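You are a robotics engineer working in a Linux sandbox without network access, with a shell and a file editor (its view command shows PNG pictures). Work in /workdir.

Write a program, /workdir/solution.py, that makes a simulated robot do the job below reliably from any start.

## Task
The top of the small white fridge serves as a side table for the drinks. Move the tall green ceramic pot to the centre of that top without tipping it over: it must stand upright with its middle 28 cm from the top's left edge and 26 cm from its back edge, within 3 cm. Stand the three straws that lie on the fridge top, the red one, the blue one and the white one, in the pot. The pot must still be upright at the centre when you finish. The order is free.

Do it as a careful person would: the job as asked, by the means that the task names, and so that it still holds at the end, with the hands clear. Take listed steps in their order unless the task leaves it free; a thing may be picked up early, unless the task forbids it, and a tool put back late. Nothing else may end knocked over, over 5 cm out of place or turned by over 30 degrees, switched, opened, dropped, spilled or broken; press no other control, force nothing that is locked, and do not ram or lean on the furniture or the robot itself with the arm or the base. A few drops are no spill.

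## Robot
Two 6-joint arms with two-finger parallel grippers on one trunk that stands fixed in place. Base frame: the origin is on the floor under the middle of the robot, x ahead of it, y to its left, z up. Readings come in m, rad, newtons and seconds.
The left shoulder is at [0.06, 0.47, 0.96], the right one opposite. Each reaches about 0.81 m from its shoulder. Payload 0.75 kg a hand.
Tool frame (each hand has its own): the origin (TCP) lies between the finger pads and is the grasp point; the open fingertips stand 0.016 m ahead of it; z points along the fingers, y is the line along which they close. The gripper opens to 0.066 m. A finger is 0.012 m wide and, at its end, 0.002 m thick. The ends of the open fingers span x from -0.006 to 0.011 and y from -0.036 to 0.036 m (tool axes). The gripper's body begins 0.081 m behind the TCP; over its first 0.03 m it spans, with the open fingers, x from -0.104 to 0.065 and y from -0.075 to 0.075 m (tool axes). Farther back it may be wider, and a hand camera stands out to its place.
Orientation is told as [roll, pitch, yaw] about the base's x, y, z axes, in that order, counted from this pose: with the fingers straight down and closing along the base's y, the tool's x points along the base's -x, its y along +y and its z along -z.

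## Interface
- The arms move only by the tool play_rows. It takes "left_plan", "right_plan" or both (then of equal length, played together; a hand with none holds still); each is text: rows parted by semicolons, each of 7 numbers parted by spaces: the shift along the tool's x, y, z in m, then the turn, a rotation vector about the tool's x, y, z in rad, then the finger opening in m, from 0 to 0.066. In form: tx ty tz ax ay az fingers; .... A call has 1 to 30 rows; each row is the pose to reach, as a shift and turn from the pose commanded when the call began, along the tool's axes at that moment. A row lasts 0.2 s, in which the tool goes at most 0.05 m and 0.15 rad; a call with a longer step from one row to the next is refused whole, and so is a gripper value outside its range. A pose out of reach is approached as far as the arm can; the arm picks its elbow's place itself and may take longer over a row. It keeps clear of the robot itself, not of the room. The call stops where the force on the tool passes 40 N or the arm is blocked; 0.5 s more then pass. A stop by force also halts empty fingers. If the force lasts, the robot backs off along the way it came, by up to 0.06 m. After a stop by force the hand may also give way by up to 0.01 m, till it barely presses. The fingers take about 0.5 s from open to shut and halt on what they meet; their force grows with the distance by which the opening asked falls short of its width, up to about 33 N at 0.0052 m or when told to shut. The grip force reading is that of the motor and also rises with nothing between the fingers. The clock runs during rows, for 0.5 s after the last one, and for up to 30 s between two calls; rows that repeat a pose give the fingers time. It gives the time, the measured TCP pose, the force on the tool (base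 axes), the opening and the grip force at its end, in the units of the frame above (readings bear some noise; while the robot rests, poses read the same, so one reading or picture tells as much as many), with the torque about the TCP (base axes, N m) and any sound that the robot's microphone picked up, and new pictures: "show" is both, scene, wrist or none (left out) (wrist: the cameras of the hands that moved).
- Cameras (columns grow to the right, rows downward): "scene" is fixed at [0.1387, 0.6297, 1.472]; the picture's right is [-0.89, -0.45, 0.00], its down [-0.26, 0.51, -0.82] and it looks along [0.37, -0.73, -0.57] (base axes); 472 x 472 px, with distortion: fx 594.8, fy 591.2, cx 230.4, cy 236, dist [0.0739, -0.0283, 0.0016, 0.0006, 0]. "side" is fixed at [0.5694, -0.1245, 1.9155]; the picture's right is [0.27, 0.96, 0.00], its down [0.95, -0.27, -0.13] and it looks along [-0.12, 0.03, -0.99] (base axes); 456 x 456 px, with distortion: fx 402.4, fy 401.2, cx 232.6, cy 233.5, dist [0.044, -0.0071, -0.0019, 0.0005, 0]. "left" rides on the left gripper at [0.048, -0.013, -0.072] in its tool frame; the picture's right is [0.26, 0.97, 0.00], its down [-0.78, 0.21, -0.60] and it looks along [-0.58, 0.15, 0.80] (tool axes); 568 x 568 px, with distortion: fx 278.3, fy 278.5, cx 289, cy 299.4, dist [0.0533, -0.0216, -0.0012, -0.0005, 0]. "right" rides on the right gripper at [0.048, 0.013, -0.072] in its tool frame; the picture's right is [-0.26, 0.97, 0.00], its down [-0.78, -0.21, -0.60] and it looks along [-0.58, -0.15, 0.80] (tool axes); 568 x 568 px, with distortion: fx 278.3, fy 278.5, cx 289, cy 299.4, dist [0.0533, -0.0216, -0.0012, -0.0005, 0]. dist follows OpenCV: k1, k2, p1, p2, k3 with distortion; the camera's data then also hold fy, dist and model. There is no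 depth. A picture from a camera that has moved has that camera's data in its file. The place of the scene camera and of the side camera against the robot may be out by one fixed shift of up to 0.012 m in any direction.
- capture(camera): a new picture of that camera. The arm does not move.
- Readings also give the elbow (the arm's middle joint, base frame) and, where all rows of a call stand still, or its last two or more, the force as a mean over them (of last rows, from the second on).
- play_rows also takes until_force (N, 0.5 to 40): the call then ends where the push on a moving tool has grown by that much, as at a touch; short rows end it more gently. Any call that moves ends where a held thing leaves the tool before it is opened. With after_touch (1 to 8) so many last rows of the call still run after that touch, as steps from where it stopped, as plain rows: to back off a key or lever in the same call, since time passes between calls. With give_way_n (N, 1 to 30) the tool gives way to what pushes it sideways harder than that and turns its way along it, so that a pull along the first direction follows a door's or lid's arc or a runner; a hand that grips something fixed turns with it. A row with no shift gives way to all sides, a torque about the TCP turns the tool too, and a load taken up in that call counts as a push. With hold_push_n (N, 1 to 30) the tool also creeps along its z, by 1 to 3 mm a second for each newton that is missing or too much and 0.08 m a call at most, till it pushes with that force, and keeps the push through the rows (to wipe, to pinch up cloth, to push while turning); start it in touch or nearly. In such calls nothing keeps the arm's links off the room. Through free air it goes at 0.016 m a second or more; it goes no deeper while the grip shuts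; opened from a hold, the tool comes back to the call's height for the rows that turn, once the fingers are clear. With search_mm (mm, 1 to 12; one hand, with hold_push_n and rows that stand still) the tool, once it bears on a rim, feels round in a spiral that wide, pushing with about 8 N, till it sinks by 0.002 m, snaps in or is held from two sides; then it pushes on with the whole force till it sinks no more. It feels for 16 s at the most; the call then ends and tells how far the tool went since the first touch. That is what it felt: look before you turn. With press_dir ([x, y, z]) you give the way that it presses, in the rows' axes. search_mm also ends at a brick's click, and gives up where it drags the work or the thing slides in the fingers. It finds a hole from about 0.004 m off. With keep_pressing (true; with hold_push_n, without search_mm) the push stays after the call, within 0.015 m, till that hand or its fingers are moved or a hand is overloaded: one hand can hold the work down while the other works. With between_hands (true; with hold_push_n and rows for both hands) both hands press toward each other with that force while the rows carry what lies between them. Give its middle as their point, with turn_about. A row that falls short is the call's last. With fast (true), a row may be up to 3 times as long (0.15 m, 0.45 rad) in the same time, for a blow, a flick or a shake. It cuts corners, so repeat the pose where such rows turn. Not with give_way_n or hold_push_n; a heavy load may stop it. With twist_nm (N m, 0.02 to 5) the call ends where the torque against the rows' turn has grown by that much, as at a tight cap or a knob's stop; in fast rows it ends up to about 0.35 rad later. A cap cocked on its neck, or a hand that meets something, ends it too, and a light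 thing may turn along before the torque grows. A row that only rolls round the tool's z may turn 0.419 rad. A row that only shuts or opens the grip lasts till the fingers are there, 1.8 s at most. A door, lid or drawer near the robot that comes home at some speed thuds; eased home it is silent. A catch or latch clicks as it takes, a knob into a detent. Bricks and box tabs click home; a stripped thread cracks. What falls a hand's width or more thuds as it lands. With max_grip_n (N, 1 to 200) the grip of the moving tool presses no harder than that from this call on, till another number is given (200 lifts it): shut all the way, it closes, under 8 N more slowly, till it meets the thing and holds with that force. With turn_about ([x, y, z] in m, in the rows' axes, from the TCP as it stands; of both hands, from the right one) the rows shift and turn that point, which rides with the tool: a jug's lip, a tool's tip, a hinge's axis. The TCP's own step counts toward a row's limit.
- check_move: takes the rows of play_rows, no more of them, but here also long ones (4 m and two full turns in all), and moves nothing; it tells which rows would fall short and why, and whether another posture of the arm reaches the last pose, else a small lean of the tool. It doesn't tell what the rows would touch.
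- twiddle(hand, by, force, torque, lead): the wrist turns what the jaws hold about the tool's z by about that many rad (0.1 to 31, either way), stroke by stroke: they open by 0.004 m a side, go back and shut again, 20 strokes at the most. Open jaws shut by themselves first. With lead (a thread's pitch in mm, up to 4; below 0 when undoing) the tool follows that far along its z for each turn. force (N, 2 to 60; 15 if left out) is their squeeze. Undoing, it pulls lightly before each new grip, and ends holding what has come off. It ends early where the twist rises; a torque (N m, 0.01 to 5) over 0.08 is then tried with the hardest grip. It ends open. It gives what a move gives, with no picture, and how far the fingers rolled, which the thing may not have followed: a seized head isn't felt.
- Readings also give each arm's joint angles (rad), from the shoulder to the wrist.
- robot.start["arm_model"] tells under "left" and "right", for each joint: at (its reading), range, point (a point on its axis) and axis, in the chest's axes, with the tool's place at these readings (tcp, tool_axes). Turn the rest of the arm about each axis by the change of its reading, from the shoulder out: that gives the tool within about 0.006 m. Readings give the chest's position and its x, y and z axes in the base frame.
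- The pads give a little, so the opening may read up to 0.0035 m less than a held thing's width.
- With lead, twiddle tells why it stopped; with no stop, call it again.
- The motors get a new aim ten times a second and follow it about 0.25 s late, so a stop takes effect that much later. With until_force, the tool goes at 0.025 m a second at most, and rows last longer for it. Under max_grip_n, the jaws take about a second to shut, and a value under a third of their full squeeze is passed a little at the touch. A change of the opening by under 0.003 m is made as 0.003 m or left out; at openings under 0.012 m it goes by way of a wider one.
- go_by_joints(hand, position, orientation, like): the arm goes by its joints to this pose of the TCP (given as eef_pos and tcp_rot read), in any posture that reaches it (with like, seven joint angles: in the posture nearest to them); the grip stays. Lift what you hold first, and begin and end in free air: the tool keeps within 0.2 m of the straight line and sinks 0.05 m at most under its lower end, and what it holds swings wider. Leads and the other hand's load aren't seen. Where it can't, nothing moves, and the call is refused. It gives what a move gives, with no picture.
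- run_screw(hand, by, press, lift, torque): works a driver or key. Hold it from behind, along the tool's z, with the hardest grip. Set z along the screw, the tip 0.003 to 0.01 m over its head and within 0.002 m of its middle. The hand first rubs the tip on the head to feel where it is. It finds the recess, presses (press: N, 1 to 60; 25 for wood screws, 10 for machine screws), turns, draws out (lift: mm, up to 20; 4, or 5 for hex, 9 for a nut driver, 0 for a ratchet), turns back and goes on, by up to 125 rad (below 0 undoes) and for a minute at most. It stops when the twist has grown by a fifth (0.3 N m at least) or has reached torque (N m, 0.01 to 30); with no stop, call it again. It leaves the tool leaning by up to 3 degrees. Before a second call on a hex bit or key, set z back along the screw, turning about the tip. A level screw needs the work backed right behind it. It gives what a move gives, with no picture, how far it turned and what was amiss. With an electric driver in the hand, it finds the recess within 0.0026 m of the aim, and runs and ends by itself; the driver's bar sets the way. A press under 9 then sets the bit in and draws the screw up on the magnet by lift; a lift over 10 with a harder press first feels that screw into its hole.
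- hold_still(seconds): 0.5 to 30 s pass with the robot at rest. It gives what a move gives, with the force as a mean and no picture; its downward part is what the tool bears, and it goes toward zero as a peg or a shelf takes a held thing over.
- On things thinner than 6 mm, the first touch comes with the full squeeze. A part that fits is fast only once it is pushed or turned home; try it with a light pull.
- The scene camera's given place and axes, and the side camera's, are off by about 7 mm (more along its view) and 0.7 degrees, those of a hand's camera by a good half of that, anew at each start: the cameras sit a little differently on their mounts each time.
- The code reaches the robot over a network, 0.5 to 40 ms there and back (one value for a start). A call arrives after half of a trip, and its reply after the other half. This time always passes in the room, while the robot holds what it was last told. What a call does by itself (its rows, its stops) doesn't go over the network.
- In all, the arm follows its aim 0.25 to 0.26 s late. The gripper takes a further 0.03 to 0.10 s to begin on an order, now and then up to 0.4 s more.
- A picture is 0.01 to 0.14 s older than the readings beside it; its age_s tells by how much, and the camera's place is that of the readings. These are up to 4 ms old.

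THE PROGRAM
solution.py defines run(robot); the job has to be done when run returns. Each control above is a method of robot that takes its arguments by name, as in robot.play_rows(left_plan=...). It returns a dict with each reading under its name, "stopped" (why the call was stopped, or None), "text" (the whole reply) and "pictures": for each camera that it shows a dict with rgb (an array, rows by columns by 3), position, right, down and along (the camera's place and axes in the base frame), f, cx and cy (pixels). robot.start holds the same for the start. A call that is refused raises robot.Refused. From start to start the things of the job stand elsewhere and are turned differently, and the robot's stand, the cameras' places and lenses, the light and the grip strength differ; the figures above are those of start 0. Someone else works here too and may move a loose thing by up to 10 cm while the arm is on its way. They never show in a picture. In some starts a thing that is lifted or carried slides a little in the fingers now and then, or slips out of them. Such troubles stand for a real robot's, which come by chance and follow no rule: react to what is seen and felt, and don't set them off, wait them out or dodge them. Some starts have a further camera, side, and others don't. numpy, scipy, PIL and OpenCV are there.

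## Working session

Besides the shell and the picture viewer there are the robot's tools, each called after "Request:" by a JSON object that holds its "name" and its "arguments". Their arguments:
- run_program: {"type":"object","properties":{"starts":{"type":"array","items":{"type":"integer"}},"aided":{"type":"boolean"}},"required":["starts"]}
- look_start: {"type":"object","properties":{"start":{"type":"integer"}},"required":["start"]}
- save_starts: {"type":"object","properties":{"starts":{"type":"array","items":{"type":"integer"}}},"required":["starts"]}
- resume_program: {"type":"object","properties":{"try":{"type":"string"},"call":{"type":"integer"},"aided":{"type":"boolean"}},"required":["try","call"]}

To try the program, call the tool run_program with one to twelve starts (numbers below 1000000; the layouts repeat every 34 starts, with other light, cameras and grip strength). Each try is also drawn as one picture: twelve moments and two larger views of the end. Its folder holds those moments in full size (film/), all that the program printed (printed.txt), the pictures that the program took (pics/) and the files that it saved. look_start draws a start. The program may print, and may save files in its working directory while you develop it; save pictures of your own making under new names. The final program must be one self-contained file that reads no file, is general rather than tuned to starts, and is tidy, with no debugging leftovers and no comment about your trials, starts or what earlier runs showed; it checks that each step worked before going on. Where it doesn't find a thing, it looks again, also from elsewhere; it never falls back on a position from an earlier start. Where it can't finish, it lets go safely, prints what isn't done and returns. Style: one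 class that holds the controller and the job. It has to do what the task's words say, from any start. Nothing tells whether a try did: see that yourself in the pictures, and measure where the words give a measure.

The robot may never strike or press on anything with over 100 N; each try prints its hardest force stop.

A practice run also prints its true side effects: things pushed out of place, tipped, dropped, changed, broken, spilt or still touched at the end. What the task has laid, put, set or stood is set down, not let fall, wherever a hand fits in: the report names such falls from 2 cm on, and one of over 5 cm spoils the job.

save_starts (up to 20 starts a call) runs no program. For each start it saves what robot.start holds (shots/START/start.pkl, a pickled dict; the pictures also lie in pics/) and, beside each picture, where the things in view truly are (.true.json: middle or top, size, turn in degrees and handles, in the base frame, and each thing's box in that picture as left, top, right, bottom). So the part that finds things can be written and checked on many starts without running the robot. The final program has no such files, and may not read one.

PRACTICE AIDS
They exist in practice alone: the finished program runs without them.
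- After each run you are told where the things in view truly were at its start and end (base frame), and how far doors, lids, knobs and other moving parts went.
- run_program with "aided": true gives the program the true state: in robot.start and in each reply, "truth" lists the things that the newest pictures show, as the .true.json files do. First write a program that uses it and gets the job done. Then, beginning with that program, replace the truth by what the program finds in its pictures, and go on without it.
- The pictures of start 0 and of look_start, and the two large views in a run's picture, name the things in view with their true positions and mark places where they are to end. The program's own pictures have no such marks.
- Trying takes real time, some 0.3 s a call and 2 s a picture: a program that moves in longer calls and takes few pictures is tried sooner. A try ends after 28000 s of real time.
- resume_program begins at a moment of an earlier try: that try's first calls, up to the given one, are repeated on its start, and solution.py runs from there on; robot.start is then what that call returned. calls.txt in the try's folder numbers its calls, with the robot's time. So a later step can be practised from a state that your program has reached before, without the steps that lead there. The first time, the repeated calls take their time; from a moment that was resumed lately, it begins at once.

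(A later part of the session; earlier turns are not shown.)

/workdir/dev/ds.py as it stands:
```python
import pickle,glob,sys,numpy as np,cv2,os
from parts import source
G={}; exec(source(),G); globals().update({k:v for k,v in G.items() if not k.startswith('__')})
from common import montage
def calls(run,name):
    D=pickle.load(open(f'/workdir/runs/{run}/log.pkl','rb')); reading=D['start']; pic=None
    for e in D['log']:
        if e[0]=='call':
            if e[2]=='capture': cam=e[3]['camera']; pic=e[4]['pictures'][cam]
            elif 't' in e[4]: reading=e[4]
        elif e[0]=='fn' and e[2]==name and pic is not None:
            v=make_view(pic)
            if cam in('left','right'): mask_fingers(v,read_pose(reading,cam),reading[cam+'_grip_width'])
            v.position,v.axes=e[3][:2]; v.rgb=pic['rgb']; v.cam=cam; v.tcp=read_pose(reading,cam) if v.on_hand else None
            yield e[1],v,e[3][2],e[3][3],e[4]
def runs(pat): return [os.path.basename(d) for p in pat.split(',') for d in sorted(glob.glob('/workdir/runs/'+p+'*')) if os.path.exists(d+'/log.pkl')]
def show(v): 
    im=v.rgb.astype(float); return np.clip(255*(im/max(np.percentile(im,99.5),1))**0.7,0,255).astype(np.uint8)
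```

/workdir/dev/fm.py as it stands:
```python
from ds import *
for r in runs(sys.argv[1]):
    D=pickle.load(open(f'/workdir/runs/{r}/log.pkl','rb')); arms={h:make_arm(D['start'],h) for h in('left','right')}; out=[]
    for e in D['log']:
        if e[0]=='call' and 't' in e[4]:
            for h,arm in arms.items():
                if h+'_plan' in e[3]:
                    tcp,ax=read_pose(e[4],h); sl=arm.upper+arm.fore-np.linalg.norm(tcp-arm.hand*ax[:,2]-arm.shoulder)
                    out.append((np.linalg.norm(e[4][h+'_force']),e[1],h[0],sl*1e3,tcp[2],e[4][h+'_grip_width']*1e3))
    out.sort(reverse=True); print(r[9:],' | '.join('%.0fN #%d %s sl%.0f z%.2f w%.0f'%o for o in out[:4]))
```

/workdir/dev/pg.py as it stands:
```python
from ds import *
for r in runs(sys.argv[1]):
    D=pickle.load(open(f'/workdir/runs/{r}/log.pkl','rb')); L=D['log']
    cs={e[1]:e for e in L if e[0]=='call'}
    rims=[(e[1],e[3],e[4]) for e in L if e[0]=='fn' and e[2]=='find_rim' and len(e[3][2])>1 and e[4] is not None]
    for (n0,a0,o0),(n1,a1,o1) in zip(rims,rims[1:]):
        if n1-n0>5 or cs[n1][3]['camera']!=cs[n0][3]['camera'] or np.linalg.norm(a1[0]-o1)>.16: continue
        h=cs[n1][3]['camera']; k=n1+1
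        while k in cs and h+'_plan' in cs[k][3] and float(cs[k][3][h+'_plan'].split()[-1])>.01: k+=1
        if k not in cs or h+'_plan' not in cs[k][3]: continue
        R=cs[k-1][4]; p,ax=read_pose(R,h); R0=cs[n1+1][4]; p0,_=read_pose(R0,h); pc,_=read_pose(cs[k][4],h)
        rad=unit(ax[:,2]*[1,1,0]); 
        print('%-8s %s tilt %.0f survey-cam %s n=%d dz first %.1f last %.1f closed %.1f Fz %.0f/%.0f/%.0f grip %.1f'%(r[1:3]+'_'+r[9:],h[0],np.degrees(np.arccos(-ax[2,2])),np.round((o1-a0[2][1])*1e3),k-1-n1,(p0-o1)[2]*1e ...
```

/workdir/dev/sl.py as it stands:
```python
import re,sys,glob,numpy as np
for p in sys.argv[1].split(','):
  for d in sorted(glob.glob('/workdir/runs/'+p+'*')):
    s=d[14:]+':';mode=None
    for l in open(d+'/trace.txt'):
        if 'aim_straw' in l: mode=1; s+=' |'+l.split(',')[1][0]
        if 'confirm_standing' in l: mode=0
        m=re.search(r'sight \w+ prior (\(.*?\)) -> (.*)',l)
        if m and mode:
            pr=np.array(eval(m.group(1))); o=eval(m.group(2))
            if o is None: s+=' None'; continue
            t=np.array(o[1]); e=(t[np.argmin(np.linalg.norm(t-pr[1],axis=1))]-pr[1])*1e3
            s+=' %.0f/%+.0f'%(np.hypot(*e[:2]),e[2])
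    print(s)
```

Request:
{"name": "run_program", "arguments": {"starts": [27,28,24,20,6,15,29,18]}}

```text
start 27: the program ran to its end; ended at 405 s after 302 calls; force stops 0; side effects: none; picture: runs/024_start27/film.png
truly, at the start (base frame, m): straw cup middle [0.451, 0.087, 0.898], turned 11.0 degrees; fridge top top [0.6, -0.06, 0.85], turned -90.0 degrees; straw middle [0.578, -0.15, 0.853], turned -90.0 degrees; straw cup top [0.451, 0.087, 0.859], turned 11.0 degrees; straw middle [0.578, -0.22, 0.853], turned -90.0 degrees; straw middle [0.598, -0.29, 0.853], turned -90.0 degrees; sponge middle [0.402, 0.571, 0.926]; dish brush middle [0.38, 0.41, 0.93], turned -85.0 degrees; dish cloth middle [0.572, 0.438, 0.911], its own corners [[0.445, 0.556, 0.913], [0.452, 0.319, 0.911], [0.692, 0.325, 0.911], [0.684, 0.562, 0.911]], 100% lying open
truly, at the end (base frame, m): straw cup middle [0.595, -0.056, 0.898], turned 14.0 degrees; fridge top top [0.6, -0.06, 0.85], turned -90.0 degrees; straw middle [0.599, -0.031, 0.946], turned 156.0 degrees; straw cup top [0.595, -0.056, 0.859], turned 14.0 degrees; straw middle [0.611, -0.035, 0.946], turned 143.0 degrees; straw middle [0.606, -0.032, 0.945], turned 149.0 degrees; sponge middle [0.402, 0.571, 0.926]; dish brush middle [0.38, 0.41, 0.93], turned -85.0 degrees; dish cloth middle [0.572, 0.438, 0.911], its own corners [[0.445, 0.556, 0.913], [0.452, 0.319, 0.911], [0.692, 0.325, 0.911], [0.684, 0.562, 0.911]], 100% lying open
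truly, parts that move: spray bottle trigger turns from 0 (shut) to 20 (open) degrees: -0 at the start, -0 to -0 on the way, -0 at the end
Trouble: the pot isn't where it was
Done.
calls 302 t 404.6

start 28: the program ran to its end; ended at 403 s after 285 calls; force stops 0; side effects: none; picture: runs/024_start28/film.png
truly, at the start (base frame, m): straw cup middle [0.599, 0.052, 0.898], turned -59.0 degrees; fridge top top [0.6, -0.06, 0.85], turned -90.0 degrees; straw middle [0.578, -0.15, 0.853], turned -90.0 degrees; straw cup top [0.599, 0.052, 0.859], turned -59.0 degrees; straw middle [0.578, -0.22, 0.853], turned -90.0 degrees; straw middle [0.598, -0.29, 0.853], turned -90.0 degrees; sponge middle [0.402, 0.571, 0.926]; dish brush middle [0.38, 0.41, 0.93], turned -85.0 degrees; dish cloth middle [0.572, 0.438, 0.911], its own corners [[0.444, 0.556, 0.913], [0.452, 0.319, 0.911], [0.692, 0.325, 0.911], [0.684, 0.562, 0.911]], 100% lying open
truly, at the end (base frame, m): straw cup middle [0.6, -0.062, 0.898], turned -67.0 degrees; fridge top top [0.6, -0.06, 0.85], turned -90.0 degrees; straw middle [0.606, -0.037, 0.946], turned 155.0 degrees; straw cup top [0.6, -0.062, 0.859], turned -67.0 degrees; straw middle [0.617, -0.043, 0.946], turned 138.0 degrees; straw middle [0.612, -0.04, 0.945], turned 146.0 degrees; dish brush middle [0.38, 0.41, 0.93], turned -85.0 degrees; dish cloth middle [0.572, 0.438, 0.911], its own corners [[0.444, 0.556, 0.913], [0.452, 0.319, 0.911], [0.692, 0.325, 0.911], [0.684, 0.562, 0.911]], 100% lying open
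truly, parts that move: spray bottle trigger turns from 0 (shut) to 20 (open) degrees: -0 at the start, -0 to -0 on the way, -0 at the end
Done.
calls 285 t 402.6

start 24: the program ran to its end; ended at 385 s after 260 calls; force stops 0; side effects: none; picture: runs/024_start24/film.png
truly, at the start (base frame, m): straw cup middle [0.611, 0.055, 0.898], turned 158.0 degrees; fridge top top [0.6, -0.06, 0.85], turned -90.0 degrees; straw middle [0.578, -0.15, 0.853], turned -90.0 degrees; straw cup top [0.611, 0.055, 0.859], turned 158.0 degrees; straw middle [0.578, -0.22, 0.853], turned -90.0 degrees; straw middle [0.598, -0.29, 0.853], turned -90.0 degrees; dish brush middle [0.38, 0.41, 0.93], turned -85.0 degrees
truly, at the end (base frame, m): straw cup middle [0.602, -0.051, 0.898], turned 155.0 degrees; fridge top top [0.6, -0.06, 0.85], turned -90.0 degrees; straw middle [0.609, -0.027, 0.945], turned 148.0 degrees; straw cup top [0.602, -0.051, 0.859], turned 155.0 degrees; straw middle [0.62, -0.033, 0.946], turned 141.0 degrees; straw middle [0.615, -0.029, 0.945], turned 160.0 degrees; sponge middle [0.402, 0.571, 0.926]; dish brush middle [0.38, 0.41, 0.93], turned -85.0 degrees; dish cloth middle [0.572, 0.438, 0.911], its own corners [[0.445, 0.556, 0.913], [0.452, 0.319, 0.911], [0.692, 0.325, 0.911], [0.684, 0.562, 0.911]], 100% lying open
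truly, parts that move: spray bottle trigger turns from 0 (shut) to 20 (open) degrees: -0 at the start, -0 to -0 on the way, -0 at the end
Trouble: the pot isn't where it was
Done.
calls 260 t 384.7

start 20: the program ran to its end; ended at 416 s after 292 calls; force stops 0; side effects: none; picture: runs/024_start20/film.png
truly, at the start (base frame, m): straw cup middle [0.496, 0.002, 0.898], turned 103.0 degrees; fridge top top [0.6, -0.06, 0.85], turned -90.0 degrees; straw middle [0.578, -0.15, 0.853], turned -90.0 degrees; straw cup top [0.496, 0.002, 0.859], turned 103.0 degrees; straw middle [0.578, -0.22, 0.853], turned -90.0 degrees; straw middle [0.598, -0.29, 0.853], turned -90.0 degrees; dish brush middle [0.38, 0.41, 0.93], turned -85.0 degrees
truly, at the end (base frame, m): straw cup middle [0.602, -0.055, 0.898], turned 108.0 degrees; fridge top top [0.6, -0.06, 0.85], turned -90.0 degrees; straw middle [0.61, -0.031, 0.946], turned 154.0 degrees; straw cup top [0.602, -0.055, 0.859], turned 108.0 degrees; straw middle [0.622, -0.039, 0.946], turned 146.0 degrees; straw middle [0.615, -0.034, 0.945], turned 149.0 degrees; dish brush middle [0.38, 0.41, 0.93], turned -85.0 degrees; dish cloth middle [0.572, 0.438, 0.911], its own corners [[0.445, 0.556, 0.913], [0.452, 0.319, 0.911], [0.692, 0.325, 0.911], [0.684, 0.562, 0.911]], 100% lying open
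truly, parts that move: spray bottle trigger turns from 0 (shut) to 20 (open) degrees: -0 at the start, -0 to -0 on the way, -0 at the end
Trouble: the pot isn't where it was
Done.
calls 292 t 415.3

start 6: the program ran to its end; ended at 456 s after 329 calls; force stops 0; side effects: none; picture: runs/024_start6/film.png
truly, at the start (base frame, m): straw cup middle [0.453, 0.053, 0.898], turned 126.0 degrees; fridge top top [0.6, -0.06, 0.85], turned -90.0 degrees; straw middle [0.578, -0.15, 0.853], turned -90.0 degrees; straw middle [0.578, -0.22, 0.853], turned -90.0 degrees; straw middle [0.598, -0.29, 0.853], turned -90.0 degrees; dish brush middle [0.38, 0.41, 0.93], turned -85.0 degrees
truly, at the end (base frame, m): straw cup middle [0.598, -0.053, 0.898], turned 114.0 degrees; fridge top top [0.6, -0.06, 0.85], turned -90.0 degrees; straw middle [0.603, -0.028, 0.946], turned 161.0 degrees; straw cup top [0.598, -0.053, 0.859], turned 114.0 degrees; straw middle [0.614, -0.034, 0.946], turned 144.0 degrees; straw middle [0.609, -0.03, 0.945], turned 135.0 degrees; sponge middle [0.402, 0.571, 0.926]; dish brush middle [0.38, 0.41, 0.93], turned -85.0 degrees; dish cloth middle [0.572, 0.438, 0.911], its own corners [[0.445, 0.556, 0.913], [0.452, 0.319, 0.911], [0.692, 0.325, 0.911], [0.684, 0.562, 0.911]], 100% lying open
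truly, parts that move: spray bottle trigger turns from 0 (shut) to 20 (open) degrees: -0 at the start, -0 to -0 on the way, -0 at the end
Done.
calls 329 t 455.9

start 15: the program ran to its end; ended at 395 s after 278 calls; force stops 0; side effects: none; picture: runs/024_start15/film.png
truly, at the start (base frame, m): straw cup middle [0.511, 0.234, 0.898], turned -174.0 degrees; fridge top top [0.6, -0.01, 0.85], turned -90.0 degrees; straw middle [0.578, -0.1, 0.853], turned -90.0 degrees; straw cup top [0.511, 0.234, 0.859], turned -174.0 degrees; straw middle [0.578, -0.17, 0.853], turned -90.0 degrees; straw middle [0.598, -0.24, 0.853], turned -90.0 degrees; sponge middle [0.402, 0.621, 0.926]; dish brush middle [0.38, 0.46, 0.93], turned -85.0 degrees; dish cloth middle [0.572, 0.488, 0.911], its own corners [[0.445, 0.606, 0.913], [0.452, 0.369, 0.911], [0.692, 0.375, 0.911], [0.684, 0.612, 0.911]], 100% lying open
truly, at the end (base frame, m): straw cup middle [0.602, -0.002, 0.898], turned -178.0 degrees; fridge top top [0.6, -0.01, 0.85], turned -90.0 degrees; straw middle [0.611, 0.021, 0.946], turned 141.0 degrees; straw cup top [0.602, -0.002, 0.859], turned -178.0 degrees; straw middle [0.621, 0.014, 0.946], turned 149.0 degrees; straw middle [0.617, 0.018, 0.945], turned 160.0 degrees; sponge middle [0.402, 0.621, 0.926]; dish brush middle [0.38, 0.46, 0.93], turned -85.0 degrees; dish cloth middle [0.572, 0.488, 0.911], its own corners [[0.445, 0.606, 0.913], [0.452, 0.369, 0.911], [0.692, 0.375, 0.911], [0.684, 0.612, 0.911]], 100% lying open
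truly, parts that move: spray bottle trigger turns from 0 (shut) to 20 (open) degrees: -0 at the start, -0 to -0 on the way, -0 at the end
Trouble: the pot isn't where it was
Done.
calls 278 t 395.4

start 29: the program ran to its end; ended at 496 s after 364 calls; force stops 0; side effects: none; picture: runs/024_start29/film.png
truly, at the start (base frame, m): straw cup middle [0.453, 0.133, 0.898], turned -145.0 degrees; fridge top top [0.6, -0.06, 0.85], turned -90.0 degrees; straw middle [0.578, -0.15, 0.853], turned -90.0 degrees; straw middle [0.578, -0.22, 0.853], turned -90.0 degrees; straw middle [0.598, -0.29, 0.853], turned -90.0 degrees; dish brush middle [0.38, 0.41, 0.93], turned -85.0 degrees; dish cloth middle [0.572, 0.438, 0.911], its own corners [[0.445, 0.556, 0.913], [0.452, 0.319, 0.911], [0.692, 0.325, 0.911], [0.684, 0.562, 0.911]], 100% lying open
truly, at the end (base frame, m): straw cup middle [0.598, -0.058, 0.898], turned -148.0 degrees; fridge top top [0.6, -0.06, 0.85], turned -90.0 degrees; straw middle [0.608, -0.034, 0.946], turned 151.0 degrees; straw cup top [0.598, -0.058, 0.859], turned -148.0 degrees; straw middle [0.618, -0.042, 0.946], turned 126.0 degrees; straw middle [0.613, -0.037, 0.945], turned 141.0 degrees; sponge middle [0.402, 0.571, 0.926]; dish brush middle [0.38, 0.41, 0.93], turned -85.0 degrees; dish cloth middle [0.572, 0.438, 0.911], its own corners [[0.445, 0.556, 0.913], [0.452, 0.319, 0.911], [0.692, 0.325, 0.911], [0.684, 0.562, 0.911]], 100% lying open
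truly, parts that move: spray bottle trigger turns from 0 (shut) to 20 (open) degrees: -0 at the start, -0 to -0 on the way, -0 at the end
Done.
calls 364 t 495.2

start 18: the program ran to its end; ended at 548 s after 432 calls; force stops 0; side effects: none; picture: runs/024_start18/film.png
truly, at the start (base frame, m): straw cup middle [0.59, 0.119, 0.898], turned 101.0 degrees; fridge top top [0.6, -0.06, 0.85], turned -90.0 degrees; straw middle [0.578, -0.15, 0.853], turned -90.0 degrees; straw cup top [0.59, 0.119, 0.859], turned 101.0 degrees; straw middle [0.578, -0.22, 0.853], turned -90.0 degrees; straw middle [0.598, -0.29, 0.853], turned -90.0 degrees; sponge middle [0.402, 0.571, 0.926]; dish brush middle [0.38, 0.41, 0.93], turned -85.0 degrees; dish cloth middle [0.572, 0.438, 0.911], its own corners [[0.444, 0.556, 0.913], [0.452, 0.319, 0.911], [0.692, 0.325, 0.911], [0.684, 0.562, 0.911]], 100% lying open
truly, at the end (base frame, m): straw cup middle [0.6, -0.056, 0.898], turned 91.0 degrees; fridge top top [0.6, -0.06, 0.85], turned -90.0 degrees; straw middle [0.61, -0.032, 0.945], turned 154.0 degrees; straw cup top [0.6, -0.056, 0.859], turned 91.0 degrees; straw middle [0.62, -0.039, 0.946], turned 135.0 degrees; straw middle [0.615, -0.036, 0.945], turned 136.0 degrees; sponge middle [0.402, 0.571, 0.926]; dish brush middle [0.38, 0.41, 0.93], turned -85.0 degrees; dish cloth middle [0.572, 0.438, 0.911], its own corners [[0.444, 0.556, 0.913], [0.452, 0.319, 0.911], [0.692, 0.325, 0.911], [0.684, 0.562, 0.911]], 100% lying open
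truly, parts that move: spray bottle trigger turns from 0 (shut) to 20 (open) degrees: -0 at the start, -0 to -0 on the way, -0 at the end
Trouble: the pot isn't where it was
Done.
calls 432 t 548.1
```

```bash
cd /workdir/dev; python3 -B pg.py 024; grep -v "register\|mount_error" ../runs/024_start24/trace.txt | grep -B9 -A9 "isn't where" | cut -c1-170; python3 sl.py 024; python3 -B fm.py 024 | cut -c1-150; python3 -B pn.py 024 | cut -c1-130
```

```text
24_15    l tilt 16 survey-cam [ -1. -10.  -3.] n=2 dz first 30.1 last -2.8 closed -4.3 Fz -6/6/11 grip 3.2
24_15    r tilt 48 survey-cam [-7. -6.  7.] n=3 dz first 24.5 last 0.2 closed 1.1 Fz 0/1/1 grip 4.9
24_18    l tilt 46 survey-cam [ 1. -0.  2.] n=2 dz first 32.1 last 1.2 closed 1.3 Fz -2/-0/0 grip 4.1
24_18    r tilt 43 survey-cam [-3. -8. -3.] n=3 dz first 26.7 last -0.8 closed -0.2 Fz -3/5/3 grip 5.2
24_20    l tilt 47 survey-cam [2. 4. 5.] n=3 dz first 33.9 last 5.4 closed 6.5 Fz 1/2/0 grip 3.1
24_20    r tilt 43 survey-cam [ 0. -7. -2.] n=2 dz first 33.1 last 5.3 closed 4.0 Fz -8/6/8 grip 3.8
24_24    l tilt 45 survey-cam [ 2.  4. 11.] n=2 dz first 32.5 last -0.7 closed -1.3 Fz -4/4/1 grip 4.2
24_24    r tilt 41 survey-cam [-1. -6.  2.] n=3 dz first 22.3 last 3.1 closed 4.9 Fz -1/0/0 grip 4.2
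24_27    r tilt 41 survey-cam [  4. -11.  -5.] n=2 dz first 30.7 last 5.3 closed 5.2 Fz -2/2/0 grip 4.4
24_28    l tilt 44 survey-cam [3. 2. 1.] n=4 dz first 33.6 last 2.8 closed 2.7 Fz -5/0/3 grip 4.2
24_28    r tilt 43 survey-cam [  3. -13.  -4.] n=2 dz first 34.6 last 1.6 closed 1.4 Fz -2/6/7 grip 5.4
24_29    l tilt 22 survey-cam [1. 6. 7.] n=4 dz first 33.1 last -0.9 closed -1.0 Fz 6/7/8 grip 4.3
24_29    r tilt 40 survey-cam [-2.  4.  3.] n=2 dz first 35.3 last -0.1 closed -2.0 Fz -4/6/8 grip 4.3
24_6     r tilt 41 survey-cam [ 0. -3. -2.] n=2 dz first 32.6 last -3.3 closed -3.6 Fz -3/3/3 grip 5.7
  #33 swing l n=2 p=[0.2976,0.5834,1.1364] err=[-2.4  3.4 -1.5] 0.7deg F=[12.2, 4.6, 7.9] g=0.0659
  #34 find_rim () -> [0.4679,-0.0439,0.9459] (0.1s)
  #35 find_rim () -> [0.4664,-0.0446,0.9434] (0.1s)
  #35 find_pot pot [0.4672,-0.0443,0.9429] top [0.6008,-0.0613,0.8479,0.0033]
#35 t=49 move_pot ()
  #36 swing r n=1 p=[0.4037,-0.0691,1.0184] err=[1.3 0.2 0.1] 0.5deg F=[13.8, 14.7, 3.0] g=0.0449
  #37 find_rim () -> [0.4691,-0.0502,0.9431] (0.0s)
  #38 line r n=1 p=[0.4422,-0.032,0.9756] err=[-1.8  1.6 -0.7] 0.6deg F=[-11.8, -13.2, -1.5] g=0.0449
  #39 find_rim () -> [0.4546,0.0034,0.9442] (0.0s)
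PRINT Trouble: the pot isn't where it was
#39 t=55 recover (right)
  #41 line r n=1 p=[0.405,-0.0708,1.0552] err=[ 0.  -0.8 -0.2] 0.2deg F=[11.8, 12.9, 1.5] g=0.0449
  #41 let_go r n=2 p=[0.405,-0.0708,1.0552] F=[11.8, 12.9, 1.5] g=0.0449/0.2 arg=()
#41 t=58 recover (left)
  #42 swing r n=1 p=[0.4684,-0.2491,1.1725] err=[ 3.9 -1.   0. ] 0.8deg F=[-20.8, -9.5, -19.0] g=0.0659
  #43 find_rim () -> [0.4525,0.0104,0.9449] (0.1s)
  #44 find_rim () -> [0.4492,0.0102,0.9435] (0.1s)
  #44 find_pot pot [0.4508,0.0103,0.9429] top [0.6008,-0.0613,0.8479,0.0033]
#44 t=60 move_pot ()
024_start15: |w 8/+1 4/-10 |r 6/-5 |b 7/-1 2/-4
024_start18: |w 5/-9 |r 4/-13 |b 4/-9
024_start20: |w 13/-1 0/-11 |r 11/-11 3/+8 |b 11/-11 4/+8
024_start24: |w 6/-4 3/-3 |r 3/-18 |b 3/-21
024_start27: |w 3/-7 |r 7/-17 4/+6 |b 6/-3
024_start28: |w 9/-2 2/-2 |r 9/-12 3/+3 |b 8/-12 3/+2
024_start29: |w 9/-3 4/+2 |r 8/-13 2/+8 |b 9/-16 4/+7
024_start6: |w 13/-2 1/+0 |r 9/-6 0/+0 |b 10/-6 2/-1
15 36N #63 r sl31 z0.97 w5 | 31N #61 r sl29 z0.97 w5 | 29N #186 r sl36 z1.13 w5 | 28N #21 l sl66 z0.94 w3
18 31N #67 r sl50 z0.96 w5 | 30N #15 r sl28 z1.18 w66 | 28N #30 l sl37 z0.96 w4 | 27N #65 r sl48 z0.96 w5
20 34N #55 r sl46 z0.96 w4 | 33N #56 r sl47 z0.96 w4 | 33N #59 r sl50 z0.95 w4 | 31N #57 r sl48 z0.96 w4
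24 36N #59 r sl41 z0.97 w4 | 33N #12 l sl42 z0.98 w45 | 31N #57 r sl42 z0.96 w4 | 30N #61 r sl43 z0.97 w4
27 31N #31 r sl48 z0.96 w2 | 31N #28 r sl45 z0.96 w2 | 30N #27 r sl44 z0.96 w2 | 30N #29 r sl46 z0.96 w2
28 31N #50 r sl48 z0.96 w5 | 31N #48 r sl46 z0.95 w5 | 29N #19 l sl69 z0.95 w4 | 28N #9 l sl47 z0.98 w45
29 30N #40 r sl42 z0.96 w4 | 30N #19 l sl53 z0.95 w4 | 30N #41 r sl40 z0.96 w4 | 29N #18 l sl52 z0.96 w4
6 29N #20 r sl46 z0.95 w5 | 28N #25 r sl51 z0.95 w5 | 28N #22 r sl48 z0.95 w5 | 28N #21 r sl47 z0.95 w5
15 w n=6 z7.0  5.3:1x0.7(0.7) | long  | after 5.3/1.0
15 r n=10 z7.5  5.3:1x1.6(1.6) | long  | after 5.3/1.3
15 b n=7 z7.1  5.6:2x0.6(0.7) | long  | after 5.6/1.0
18 w n=31 z5.7  5.4:1x0.8(0.8) 5.5:1x0.6(0.6) 5.6:1x0.4(0.4) 5.8:6x0.4(1.1) 5.9:5x0.6(0.8) 6.0:8x0.4(0.9) 6.2:3x0.0(0.0) | long  |
18 r n=34 z5.3  5.5:1x0.5(0.5) 5.6:2x0.9(1.2) 5.9:1x0.3(0.3) 6.0:17x0.2(0.6) 6.1:2x0.1(0.1) 6.2:3x0.0(0.0) | long  | after 5.6/0.3
18 b n=33 z5.6  5.4:1x0.6(0.6) 5.6:1x1.1(1.1) 5.8:4x0.3(1.1) 5.9:2x0.4(0.8) 6.0:12x0.1(0.6) 6.1:2x0.0(0.0) 6.2:3x0.0(0.1) | long  
20 w n=9 z5.9  5.5:1x1.0(1.0) 5.8:1x0.8(0.8) | long  | after 5.5/0.1
20 r n=6 z5.7  5.5:1x0.9(0.9) 5.8:2x0.4(0.6) | long  | after 5.5/0.9
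20 b n=12 z6.2  5.5:1x1.1(1.1) 5.8:2x0.6(0.6) 6.0:1x0.0(0.0) 6.2:1x0.1(0.1) | long  | after 5.5/0.9
24 w n=8 z5.6  5.3:1x0.9(0.9) 5.7:1x0.5(0.5) 5.9:2x0.3(0.6) | long  | after 5.3/1.5
24 r n=8 z5.9  5.5:2x1.0(1.7) 5.7:2x0.3(0.4) 5.9:1x0.6(0.6) | long  | after 5.3/0.8
24 b n=5 z5.9  5.5:1x0.7(0.7) | long  | after 5.5/1.2
27 w n=1 z4.9  | long  | after 11.5/1.6
27 w n=1 z4.8  | long  | after 11.8/1.3
27 w n=6 z5.0  5.6:1x0.8(0.8) 5.9:2x0.3(0.4) | long  | after 5.6/0.8
27 r n=1 z4.9  | long  | after 11.1/2.0
27 r n=6 z5.0  | long  | after 7.0/1.8
27 r n=3 z5.0  5.9:1x0.1(0.1) | long  | after 7.0/0.0
27 r n=19 z5.2  5.6:3x0.6(1.4) 5.9:9x0.8(1.8) | long  | after 5.6/0.8
27 b n=16 z5.2  5.6:1x0.9(0.9) 5.9:12x0.5(1.1) | long  | after 5.6/0.5
28 w n=9 z5.9  5.4:1x1.2(1.2) 6.0:1x0.2(0.2) | long  | after 5.4/0.4
28 r n=1 z5.4  | long  | after 10.8/0.5
28 r n=12 z5.7  5.4:1x1.2(1.2) 5.7:2x1.0(1.1) | long  | after 5.4/0.9
28 b n=10 z5.7  5.4:1x1.5(1.5) 5.7:2x0.6(0.7) | long  | after 5.4/0.7
29 w n=11 z5.8  5.5:4x0.6(1.3) 5.8:1x0.7(0.7) | long  | after 5.5/1.0
29 r n=8 z6.1  5.5:1x0.9(0.9) 6.1:1x0.1(0.1) | long  | after 5.5/1.2
29 b n=56 z6.3  5.5:3x0.5(0.9) 5.8:9x0.5(1.0) 6.1:31x0.1(0.8) | long  | after 5.5/0.4
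6 w n=18 z6.1  5.6:1x0.9(0.9) 5.7:2x0.7(0.7) 5.9:3x0.3(0.8) 6.0:7x0.2(0.6) 6.2:1x0.0(0.0) | long  | after 5.6/0.3
6 r n=20 z5.1  5.5:2x0.6(0.8) 5.6:1x0.0(0.0) 5.7:3x0.2(0.4) 5.9:5x0.3(0.7) 6.0:1x0.1(0.1) 6.2:2x0.1(0.1) | long [[6.0, 6.2, 1.4]] 
6 b n=10 z5.6  5.6:1x1.3(1.3) 5.7:2x0.5(0.7) 5.9:1x1.0(1.0) | long  | after 5.6/0.6
```

```bash
cd /workdir/dev; wc -l p*.py; cat p0_head.py p1_view.py
```

```text
   94 p0_head.py
  206 p1_view.py
  194 p2_things.py
  121 p3_arm.py
  501 p4_job.py
    4 parts.py
    6 pe.py
   13 pg.py
   12 pics.py
   17 pl.py
   19 pn.py
   17 pr.py
    9 pr1.py
   27 pr2.py
   15 pt.py
   12 pz.py
 1267 total
"""Move the green pot to the centre of the fridge top and stand the three straws in it."""
from itertools import product
from types import SimpleNamespace

import cv2
import numpy as np
from scipy import ndimage
from scipy.interpolate import interp1d
from scipy.optimize import least_squares
from scipy.spatial.transform import Rotation

UP = np.array([0.0, 0.0, 1.0])
FINGERS_DOWN = np.diag([-1.0, 1.0, -1.0])
TIP_AHEAD = 0.016
WIDE_OPEN = 0.066
JOINTS = [0, 1, 3, 4, 5, 6]  # the readings that belong to moving joints
# How far each joint rests behind its aim after moving up, and after moving down (rad); refined as it moves.
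FRICTION_LAG = [[0.002, 0.018, 0.006, 0.005, 0.010, 0.007], [-0.002, -0.025, -0.020, -0.005, -0.010, -0.007]]
# Points on the gripper's body, on its wrist and on the fingers (tool frame).
HAND_POINTS = np.array(
    [(x, y, z) for x in np.linspace(-0.104, 0.065, 8) for y in np.linspace(-0.075, 0.075, 7) for z in (-0.081, -0.111)]
    + [(x, y, -0.2) for x in (-0.05, 0, 0.05) for y in (-0.05, 0, 0.05)]
    + [(0, y * width, z) for y in (-1, 0, 1) for width, z in ((0.05, -0.05), (0.03, -0.02), (0.018, TIP_AHEAD))])
# A finger, from the middle of its inner face: its outline at the tip as the hand's camera sees it, and its hull.
FINGERTIP = [(0.0116, 0.0051, -0.004), (0.0053, 0, TIP_AHEAD), (-0.0053, 0, TIP_AHEAD), (-0.0083, 0, -0.004)]
FINGER_HULL = [(0.006, 0, TIP_AHEAD), (0.006, 0.003, TIP_AHEAD), (-0.006, 0, TIP_AHEAD), (0.012, 0.014, -0.01),
               (0.024, 0, -0.045), (0.024, 0.035, -0.045), (0, 0.07, -0.06), (-0.06, 0, -0.085), (-0.06, 0.08, -0.085)]

# Edges of the fridge top, counted from the place where the pot is to stand (m).
BACK, LEFT, RIGHT = 0.263, 0.275, -0.269
FRONT, DOOR_BACK, DOOR_FRONT = -0.248, -0.263, -0.309
FRIDGE_HEIGHT = 0.85
COUNTER_THINGS = 0.12  # height over the top that is kept free on the counter to its left

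POT_HEIGHT, POT_FLOOR = 0.095, 0.009
RIM_OUTER, RIM_INNER, POT_FOOT = 0.031, 0.028, 0.026
STRAW_LENGTH, STRAW_RADIUS = 0.197, 0.003
COLOURS = ("white", "red", "blue")

BRISK, GENTLE, SLOW = 0.036, 0.018, 0.009  # m a row
POT_LIFT = 0.018
GRIP_STIFFNESS = 6300  # N of squeeze per m by which the fingers' aim lies inside their opening
PINCH_AIM = 0.005  # the narrowest aim of the fingers that leaves a straw round


# ---------------------------------------------------------------- geometry

def unit(v):
    return v / np.linalg.norm(v, axis=-1, keepdims=True)


def turn(rotvec):
    return Rotation.from_rotvec(rotvec).as_matrix()


def about_y(angle):
    c, s = np.cos(angle), np.sin(angle)
    return np.array([[c, 0, s], [0, 1, 0], [-s, 0, c]])


def about_z(angle):
    c, s = np.cos(angle), np.sin(angle)
    return np.array([[c, -s, 0], [s, c, 0], [0, 0, 1]])


def rotvec(matrix):
    return Rotation.from_matrix(matrix).as_rotvec()


def heading(angle):
    """Level unit vector(s) at this angle from the base's x."""
    return np.stack([np.cos(angle), np.sin(angle), np.zeros_like(angle)], -1)


def bearing(v):
    return np.arctan2(v[1], v[0])


def level_distance(a, b):
    return np.linalg.norm((np.asarray(a) - b)[..., :2], axis=-1)


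def tool_axes(azimuth, tilt):
    """Tool axes with the fingers raised by tilt from straight down toward azimuth."""
    return about_z(azimuth) @ about_y(-tilt) @ FINGERS_DOWN


def segment_distance(point, a, b):
    """Level distance of point(s) from the segment a-b."""
    along, offset = (b - a)[:2], (point - a)[..., :2]
    share = np.clip(offset @ along / max(along @ along, 1e-12), 0, 1)
    return np.linalg.norm(offset - np.multiply.outer(share, along), axis=-1)


# ---------------------------------------------------------------- pictures

def make_view(picture):
    """Camera model and log-colour image; free marks the pixels that no finger covers."""
    smooth = cv2.GaussianBlur(picture["rgb"].astype(np.float32), (0, 0), 0.7)
    return SimpleNamespace(
        position=np.array(picture["position"], float),
        axes=np.array([picture["right"], picture["down"], picture["along"]], float),
        focal=np.array([picture["f"], picture.get("fy", picture["f"])], float),
        centre=np.array([picture["cx"], picture["cy"]], float),
        dist=np.array(picture.get("dist", np.zeros(5)), float),
        log=np.log(smooth + 6), grey=np.log(smooth.mean(2) + 6),
        free=np.ones(smooth.shape[:2], np.uint8), on_hand=False)


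def moved(view, rotation=np.zeros(3), shift=np.zeros(3)):
    """The same picture with the camera turned about itself and shifted."""
    return SimpleNamespace(**{**vars(view), "position": view.position + shift,
                              "axes": view.axes @ turn(rotation).T})


def project(view, points):
    local = (points - view.position) @ view.axes.T
    depth = np.maximum(local[..., 2], 1e-4)
    x, y = local[..., 0] / depth, local[..., 1] / depth
    k1, k2, p1, p2, k3 = view.dist
    r2 = np.minimum(x * x + y * y, 2.5)
    gain = 1 + r2 * (k1 + r2 * (k2 + r2 * k3))
    x, y = np.clip(x, -5, 5), np.clip(y, -5, 5)
    bent = np.stack([x * gain + 2 * p1 * x * y + p2 * (r2 + 2 * x * x),
                     y * gain + p1 * (r2 + 2 * y * y) + 2 * p2 * x * y], -1)
    return bent * view.focal + view.centre


def rays(view, pixels):
    matrix = np.array([[view.focal[0], 0, view.centre[0]], [0, view.focal[1], view.centre[1]], [0, 0, 1]])
    flat = cv2.undistortPoints(np.asarray(pixels, float).reshape(-1, 1, 2), matrix, view.dist).reshape(-1, 2)
    return unit(np.c_[flat, np.ones(len(flat))] @ view.axes)


def sample(image, pixels):
    """The image's values at these pixels; 0 outside it."""
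    flat = pixels.reshape(-1, 2).astype(np.float32)
    padded = np.concatenate([flat, np.zeros((1024 - len(flat) % 1024, 2), np.float32)]).reshape(-1, 1024, 2)
    values = cv2.remap(image, padded, None, cv2.INTER_LINEAR)
    return values.reshape(-1, *image.shape[2:])[:len(flat)].reshape(pixels.shape[:-1] + image.shape[2:])


def visible(view, pixels):
    inside = np.all((pixels > 3) & (pixels < np.array(view.free.shape[::-1]) - 4), axis=-1)
    return inside & (sample(view.free, pixels) > 0)


def image_normals(view, points, along, toward):
    """Pixels of points on a curve, and the curve's unit normals there on the side of toward."""
    pixels = project(view, points)
    tangent = unit(project(view, points + 1e-4 * along) - pixels + 1e-12)
    normal = np.stack([-tangent[..., 1], tangent[..., 0]], -1)
    side = np.sum((project(view, points + 1e-4 * toward) - pixels) * normal, -1, keepdims=True)
    return pixels, np.where(side < 0, -normal, normal)


def softened(misfit):
    """Residuals (in units of their expected size) in which outliers count little."""
    return misfit / (1 + misfit ** 2) ** 0.4


def find_steps(view, image, pixels, normals, reach, least):
    """Along each normal, the pixel at which the log image rises most, and whether there is one."""
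    offsets = np.arange(-reach - 1.5, reach + 1.6, 0.5)
    across = pixels[:, None] + offsets[:, None] * normals[:, None]
    sideways = np.stack([-normals[:, 1], normals[:, 0]], -1)[:, None]
    profile = sum(sample(image, across + k * sideways) for k in (-1.5, 0, 1.5)) / 3
    profile = np.exp(profile - profile.max(1, keepdims=True))
    rise = profile[:, 6:] - profile[:, :-6]
    rise[~(visible(view, across[:, 6:]) & visible(view, across[:, :-6]))] = 0
    best = np.argmax(rise * (1 - 0.5 * (offsets[3:-3] / reach) ** 2), axis=1)
    index = np.arange(len(best))
    near = np.abs(np.arange(rise.shape[1]) - best[:, None]) <= 3
    weight = np.maximum(rise - 0.5 * rise[index, best][:, None], 1e-9) * near
    found = pixels + (weight @ offsets[3:-3] / weight.sum(1))[:, None] * normals
    return found, (rise[index, best] > least) & visible(view, pixels)


# ---------------------------------------------------------------- the fingers

def on_finger(points, side, pose, opening):
    """Points given from a finger's inner face (tool axes, y outward), in the base frame."""
    return pose[0] + (np.array(points) + [0, opening / 2, 0]) * [1, side, 1] @ pose[1].T


def mask_fingers(view, pose, opening):
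    for side in (-1, 1):
        pixels = project(view, on_finger(FINGER_HULL, side, pose, opening))
        cv2.fillConvexPoly(view.free, cv2.convexHull(pixels.astype(np.int32)), 0)
    view.free, view.on_hand = cv2.erode(view.free, np.ones((17, 17), np.uint8)), True


def find_fingertip(view, outline, side, grid):
    """The pixel of a fingertip's middle, from the shift of its dark outline that fits best; and how well it fits."""
    shifts = np.stack(np.meshgrid(grid, grid), -1).reshape(-1, 1, 2)
    corners, contrasts = project(view, outline), []
    for first, second in zip(corners, corners[1:]):
        edge = np.linspace(first, second, 12)[1:-1] + shifts
        outward = 1.5 * side * unit(second - first)[::-1] * [-1, 1]
        contrasts.append(np.tanh(sample(view.grey, edge + outward) - sample(view.grey, edge - outward)).mean(1))
    score = np.mean(contrasts, 0) + np.min(contrasts, 0)
    return corners[1:3].mean(0) + shifts[np.argmax(score), 0], score.max()


def mount_error(view, pose, opening):
    """The shift (tool axes) of a hand's camera that puts the open fingertips where it shows them, or None."""
    outlines = {side: on_finger(FINGERTIP, side, pose, opening) for side in (-1, 1)}
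    tips = np.array([outline[1:3].mean(0) for outline in outlines.values()])
    shift = np.zeros(3)
    for grid in (np.arange(-34.0, 35), np.arange(-6, 6.1, 0.5)):
        pixels, scores = zip(*(find_fingertip(moved(view, shift=pose[1] @ shift), outline, side, grid)
                               for side, outline in outlines.items()))
        fit = least_squares(lambda x: (project(moved(view, shift=pose[1] @ x), tips) - pixels).ravel(),
                            shift, x_scale=0.01)
        shift = fit.x
    return shift if min(scores) > 0.7 and np.linalg.norm(fit.fun) < 3 and np.linalg.norm(shift) < 0.018 else None


# ---------------------------------------------------------------- the fridge top

def top_to_base(top, points):
    """top is (x, y, z, yaw) of the pot's place on the fridge top."""
    return top[:3] + points @ turn(top[3] * UP).T


def inside_top(top, points, margin):
    x, y, _ = np.moveaxis((points - top[:3]) @ turn(top[3] * UP), -1, 0)
    return (x > FRONT + margin) & (x < BACK - margin) & (y > RIGHT + margin) & (y < LEFT - margin)


def top_outline(view, top):
    """Points on the top's edges, the way to their bright side, and the edge each belongs to."""
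    edges = [(0, BACK, -1), (0, FRONT, 1), (0, DOOR_BACK, -1), (0, DOOR_FRONT, 1), (1, RIGHT, 1), (1, LEFT, -1)]
    camera = (view.position - top[:3]) @ turn(top[3] * UP)
    points, bright, names = [], [], []
    for name, (axis, place, sign) in enumerate(edges):
        if place == LEFT and camera[1] > LEFT + 0.1:
            continue  # from there the counter hides this edge
        for other in np.linspace(-0.24, 0.25, 36):
            points.append((place, other, 0) if axis == 0 else (other, place, 0))
            bright.append(sign * np.eye(3)[axis])
            names.append(name)
    return np.array(points), np.array(bright), np.array(names)


def register(view, top, spread):
    """Fit the camera and the top's pose (covariance spread) to the edges in the picture.

    Returns (corrected view, top, spread), or None if the top isn't seen well enough.
    """
    points, bright, names = top_outline(view, top)
    along = np.cross(bright, UP)
    unknown = spread[0, 0] > 0.03 ** 2
    grey = cv2.GaussianBlur(view.grey, (0, 0), 2.0 if view.on_hand else 1.0)
    _, normals = image_normals(view, top_to_base(top, points), along, bright)

    def contrast(pixels):
        step = (4.5 if view.on_hand else 2.5) * normals
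        rise = sample(grey, pixels + step) - sample(grey, pixels - step)
        return np.sum(np.clip(rise / 0.2, -0.5, 1) * visible(view, pixels), axis=-1)

    start = np.zeros(10)
    if unknown:
        grid = np.arange(-0.24, 0.241, 0.008)
        shifts = np.stack(np.meshgrid(grid, grid, [0]), -1).reshape(-1, 3)
        yaws = np.radians(np.arange(-12, 13, 3))
        scores = np.array([contrast(project(view, top_to_base(top + [0, 0, 0, yaw], points) + shifts[:, None]))
                           for yaw in yaws])
        yaw, shift = np.unravel_index(np.argmax(scores), scores.shape)
        start[6:] = *shifts[shift], yaws[yaw]
    else:
        widest = np.radians(9 if view.on_hand else 3)
        grid = np.linspace(-widest, widest, 21)
        turns = np.stack(np.meshgrid(grid, grid, grid[2:-2:2]), -1).reshape(-1, 3) @ view.axes
        scores = contrast(project(view, view.position + (top_to_base(top, points) - view.position) @ turn(turns)))
        start[:3] = turns[np.argmax(scores * (1 - 0.1 * np.sum(turns ** 2, 1) / widest ** 2))]

    stiffness = np.zeros((10, 10))
    stiffness[:6, :6] = np.diag(1 / np.repeat([np.radians(3 if view.on_hand else 0.6), 0.007], 3))
    stiffness[6:, 6:] = np.linalg.cholesky(np.linalg.inv(spread)).T
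    x = start
    for reach in (14, 9, 5, 3) if view.on_hand else (7, 5, 3, 2):
        pixels, normals = image_normals(moved(view, x[:3], x[3:6]), top_to_base(top + x[6:], points), along, bright)
        found, good = find_steps(view, view.grey, pixels, normals, reach, 0.04)
        if good.sum() < 20:
            return None

        def misfit(x):
            model = project(moved(view, x[:3], x[3:6]), top_to_base(top + x[6:], points[good]))
            return np.sum((model - found[good]) * normals[good], axis=1)

        fit = least_squares(lambda x: np.r_[0.6 * softened(misfit(x) / (0.35 * reach)), stiffness @ x],
                            x, x_scale=0.01)
        x = fit.x
    agree = names[good][np.abs(misfit(x)) < 2]
    if len(agree) < 0.5 * visible(view, pixels).sum() or min(np.sum(agree < 4), np.sum(agree >= 4)) < 8:
        return None
    return moved(view, x[:3], x[3:6]), top + x[6:], np.linalg.inv(fit.jac.T @ fit.jac)[6:, 6:]
```

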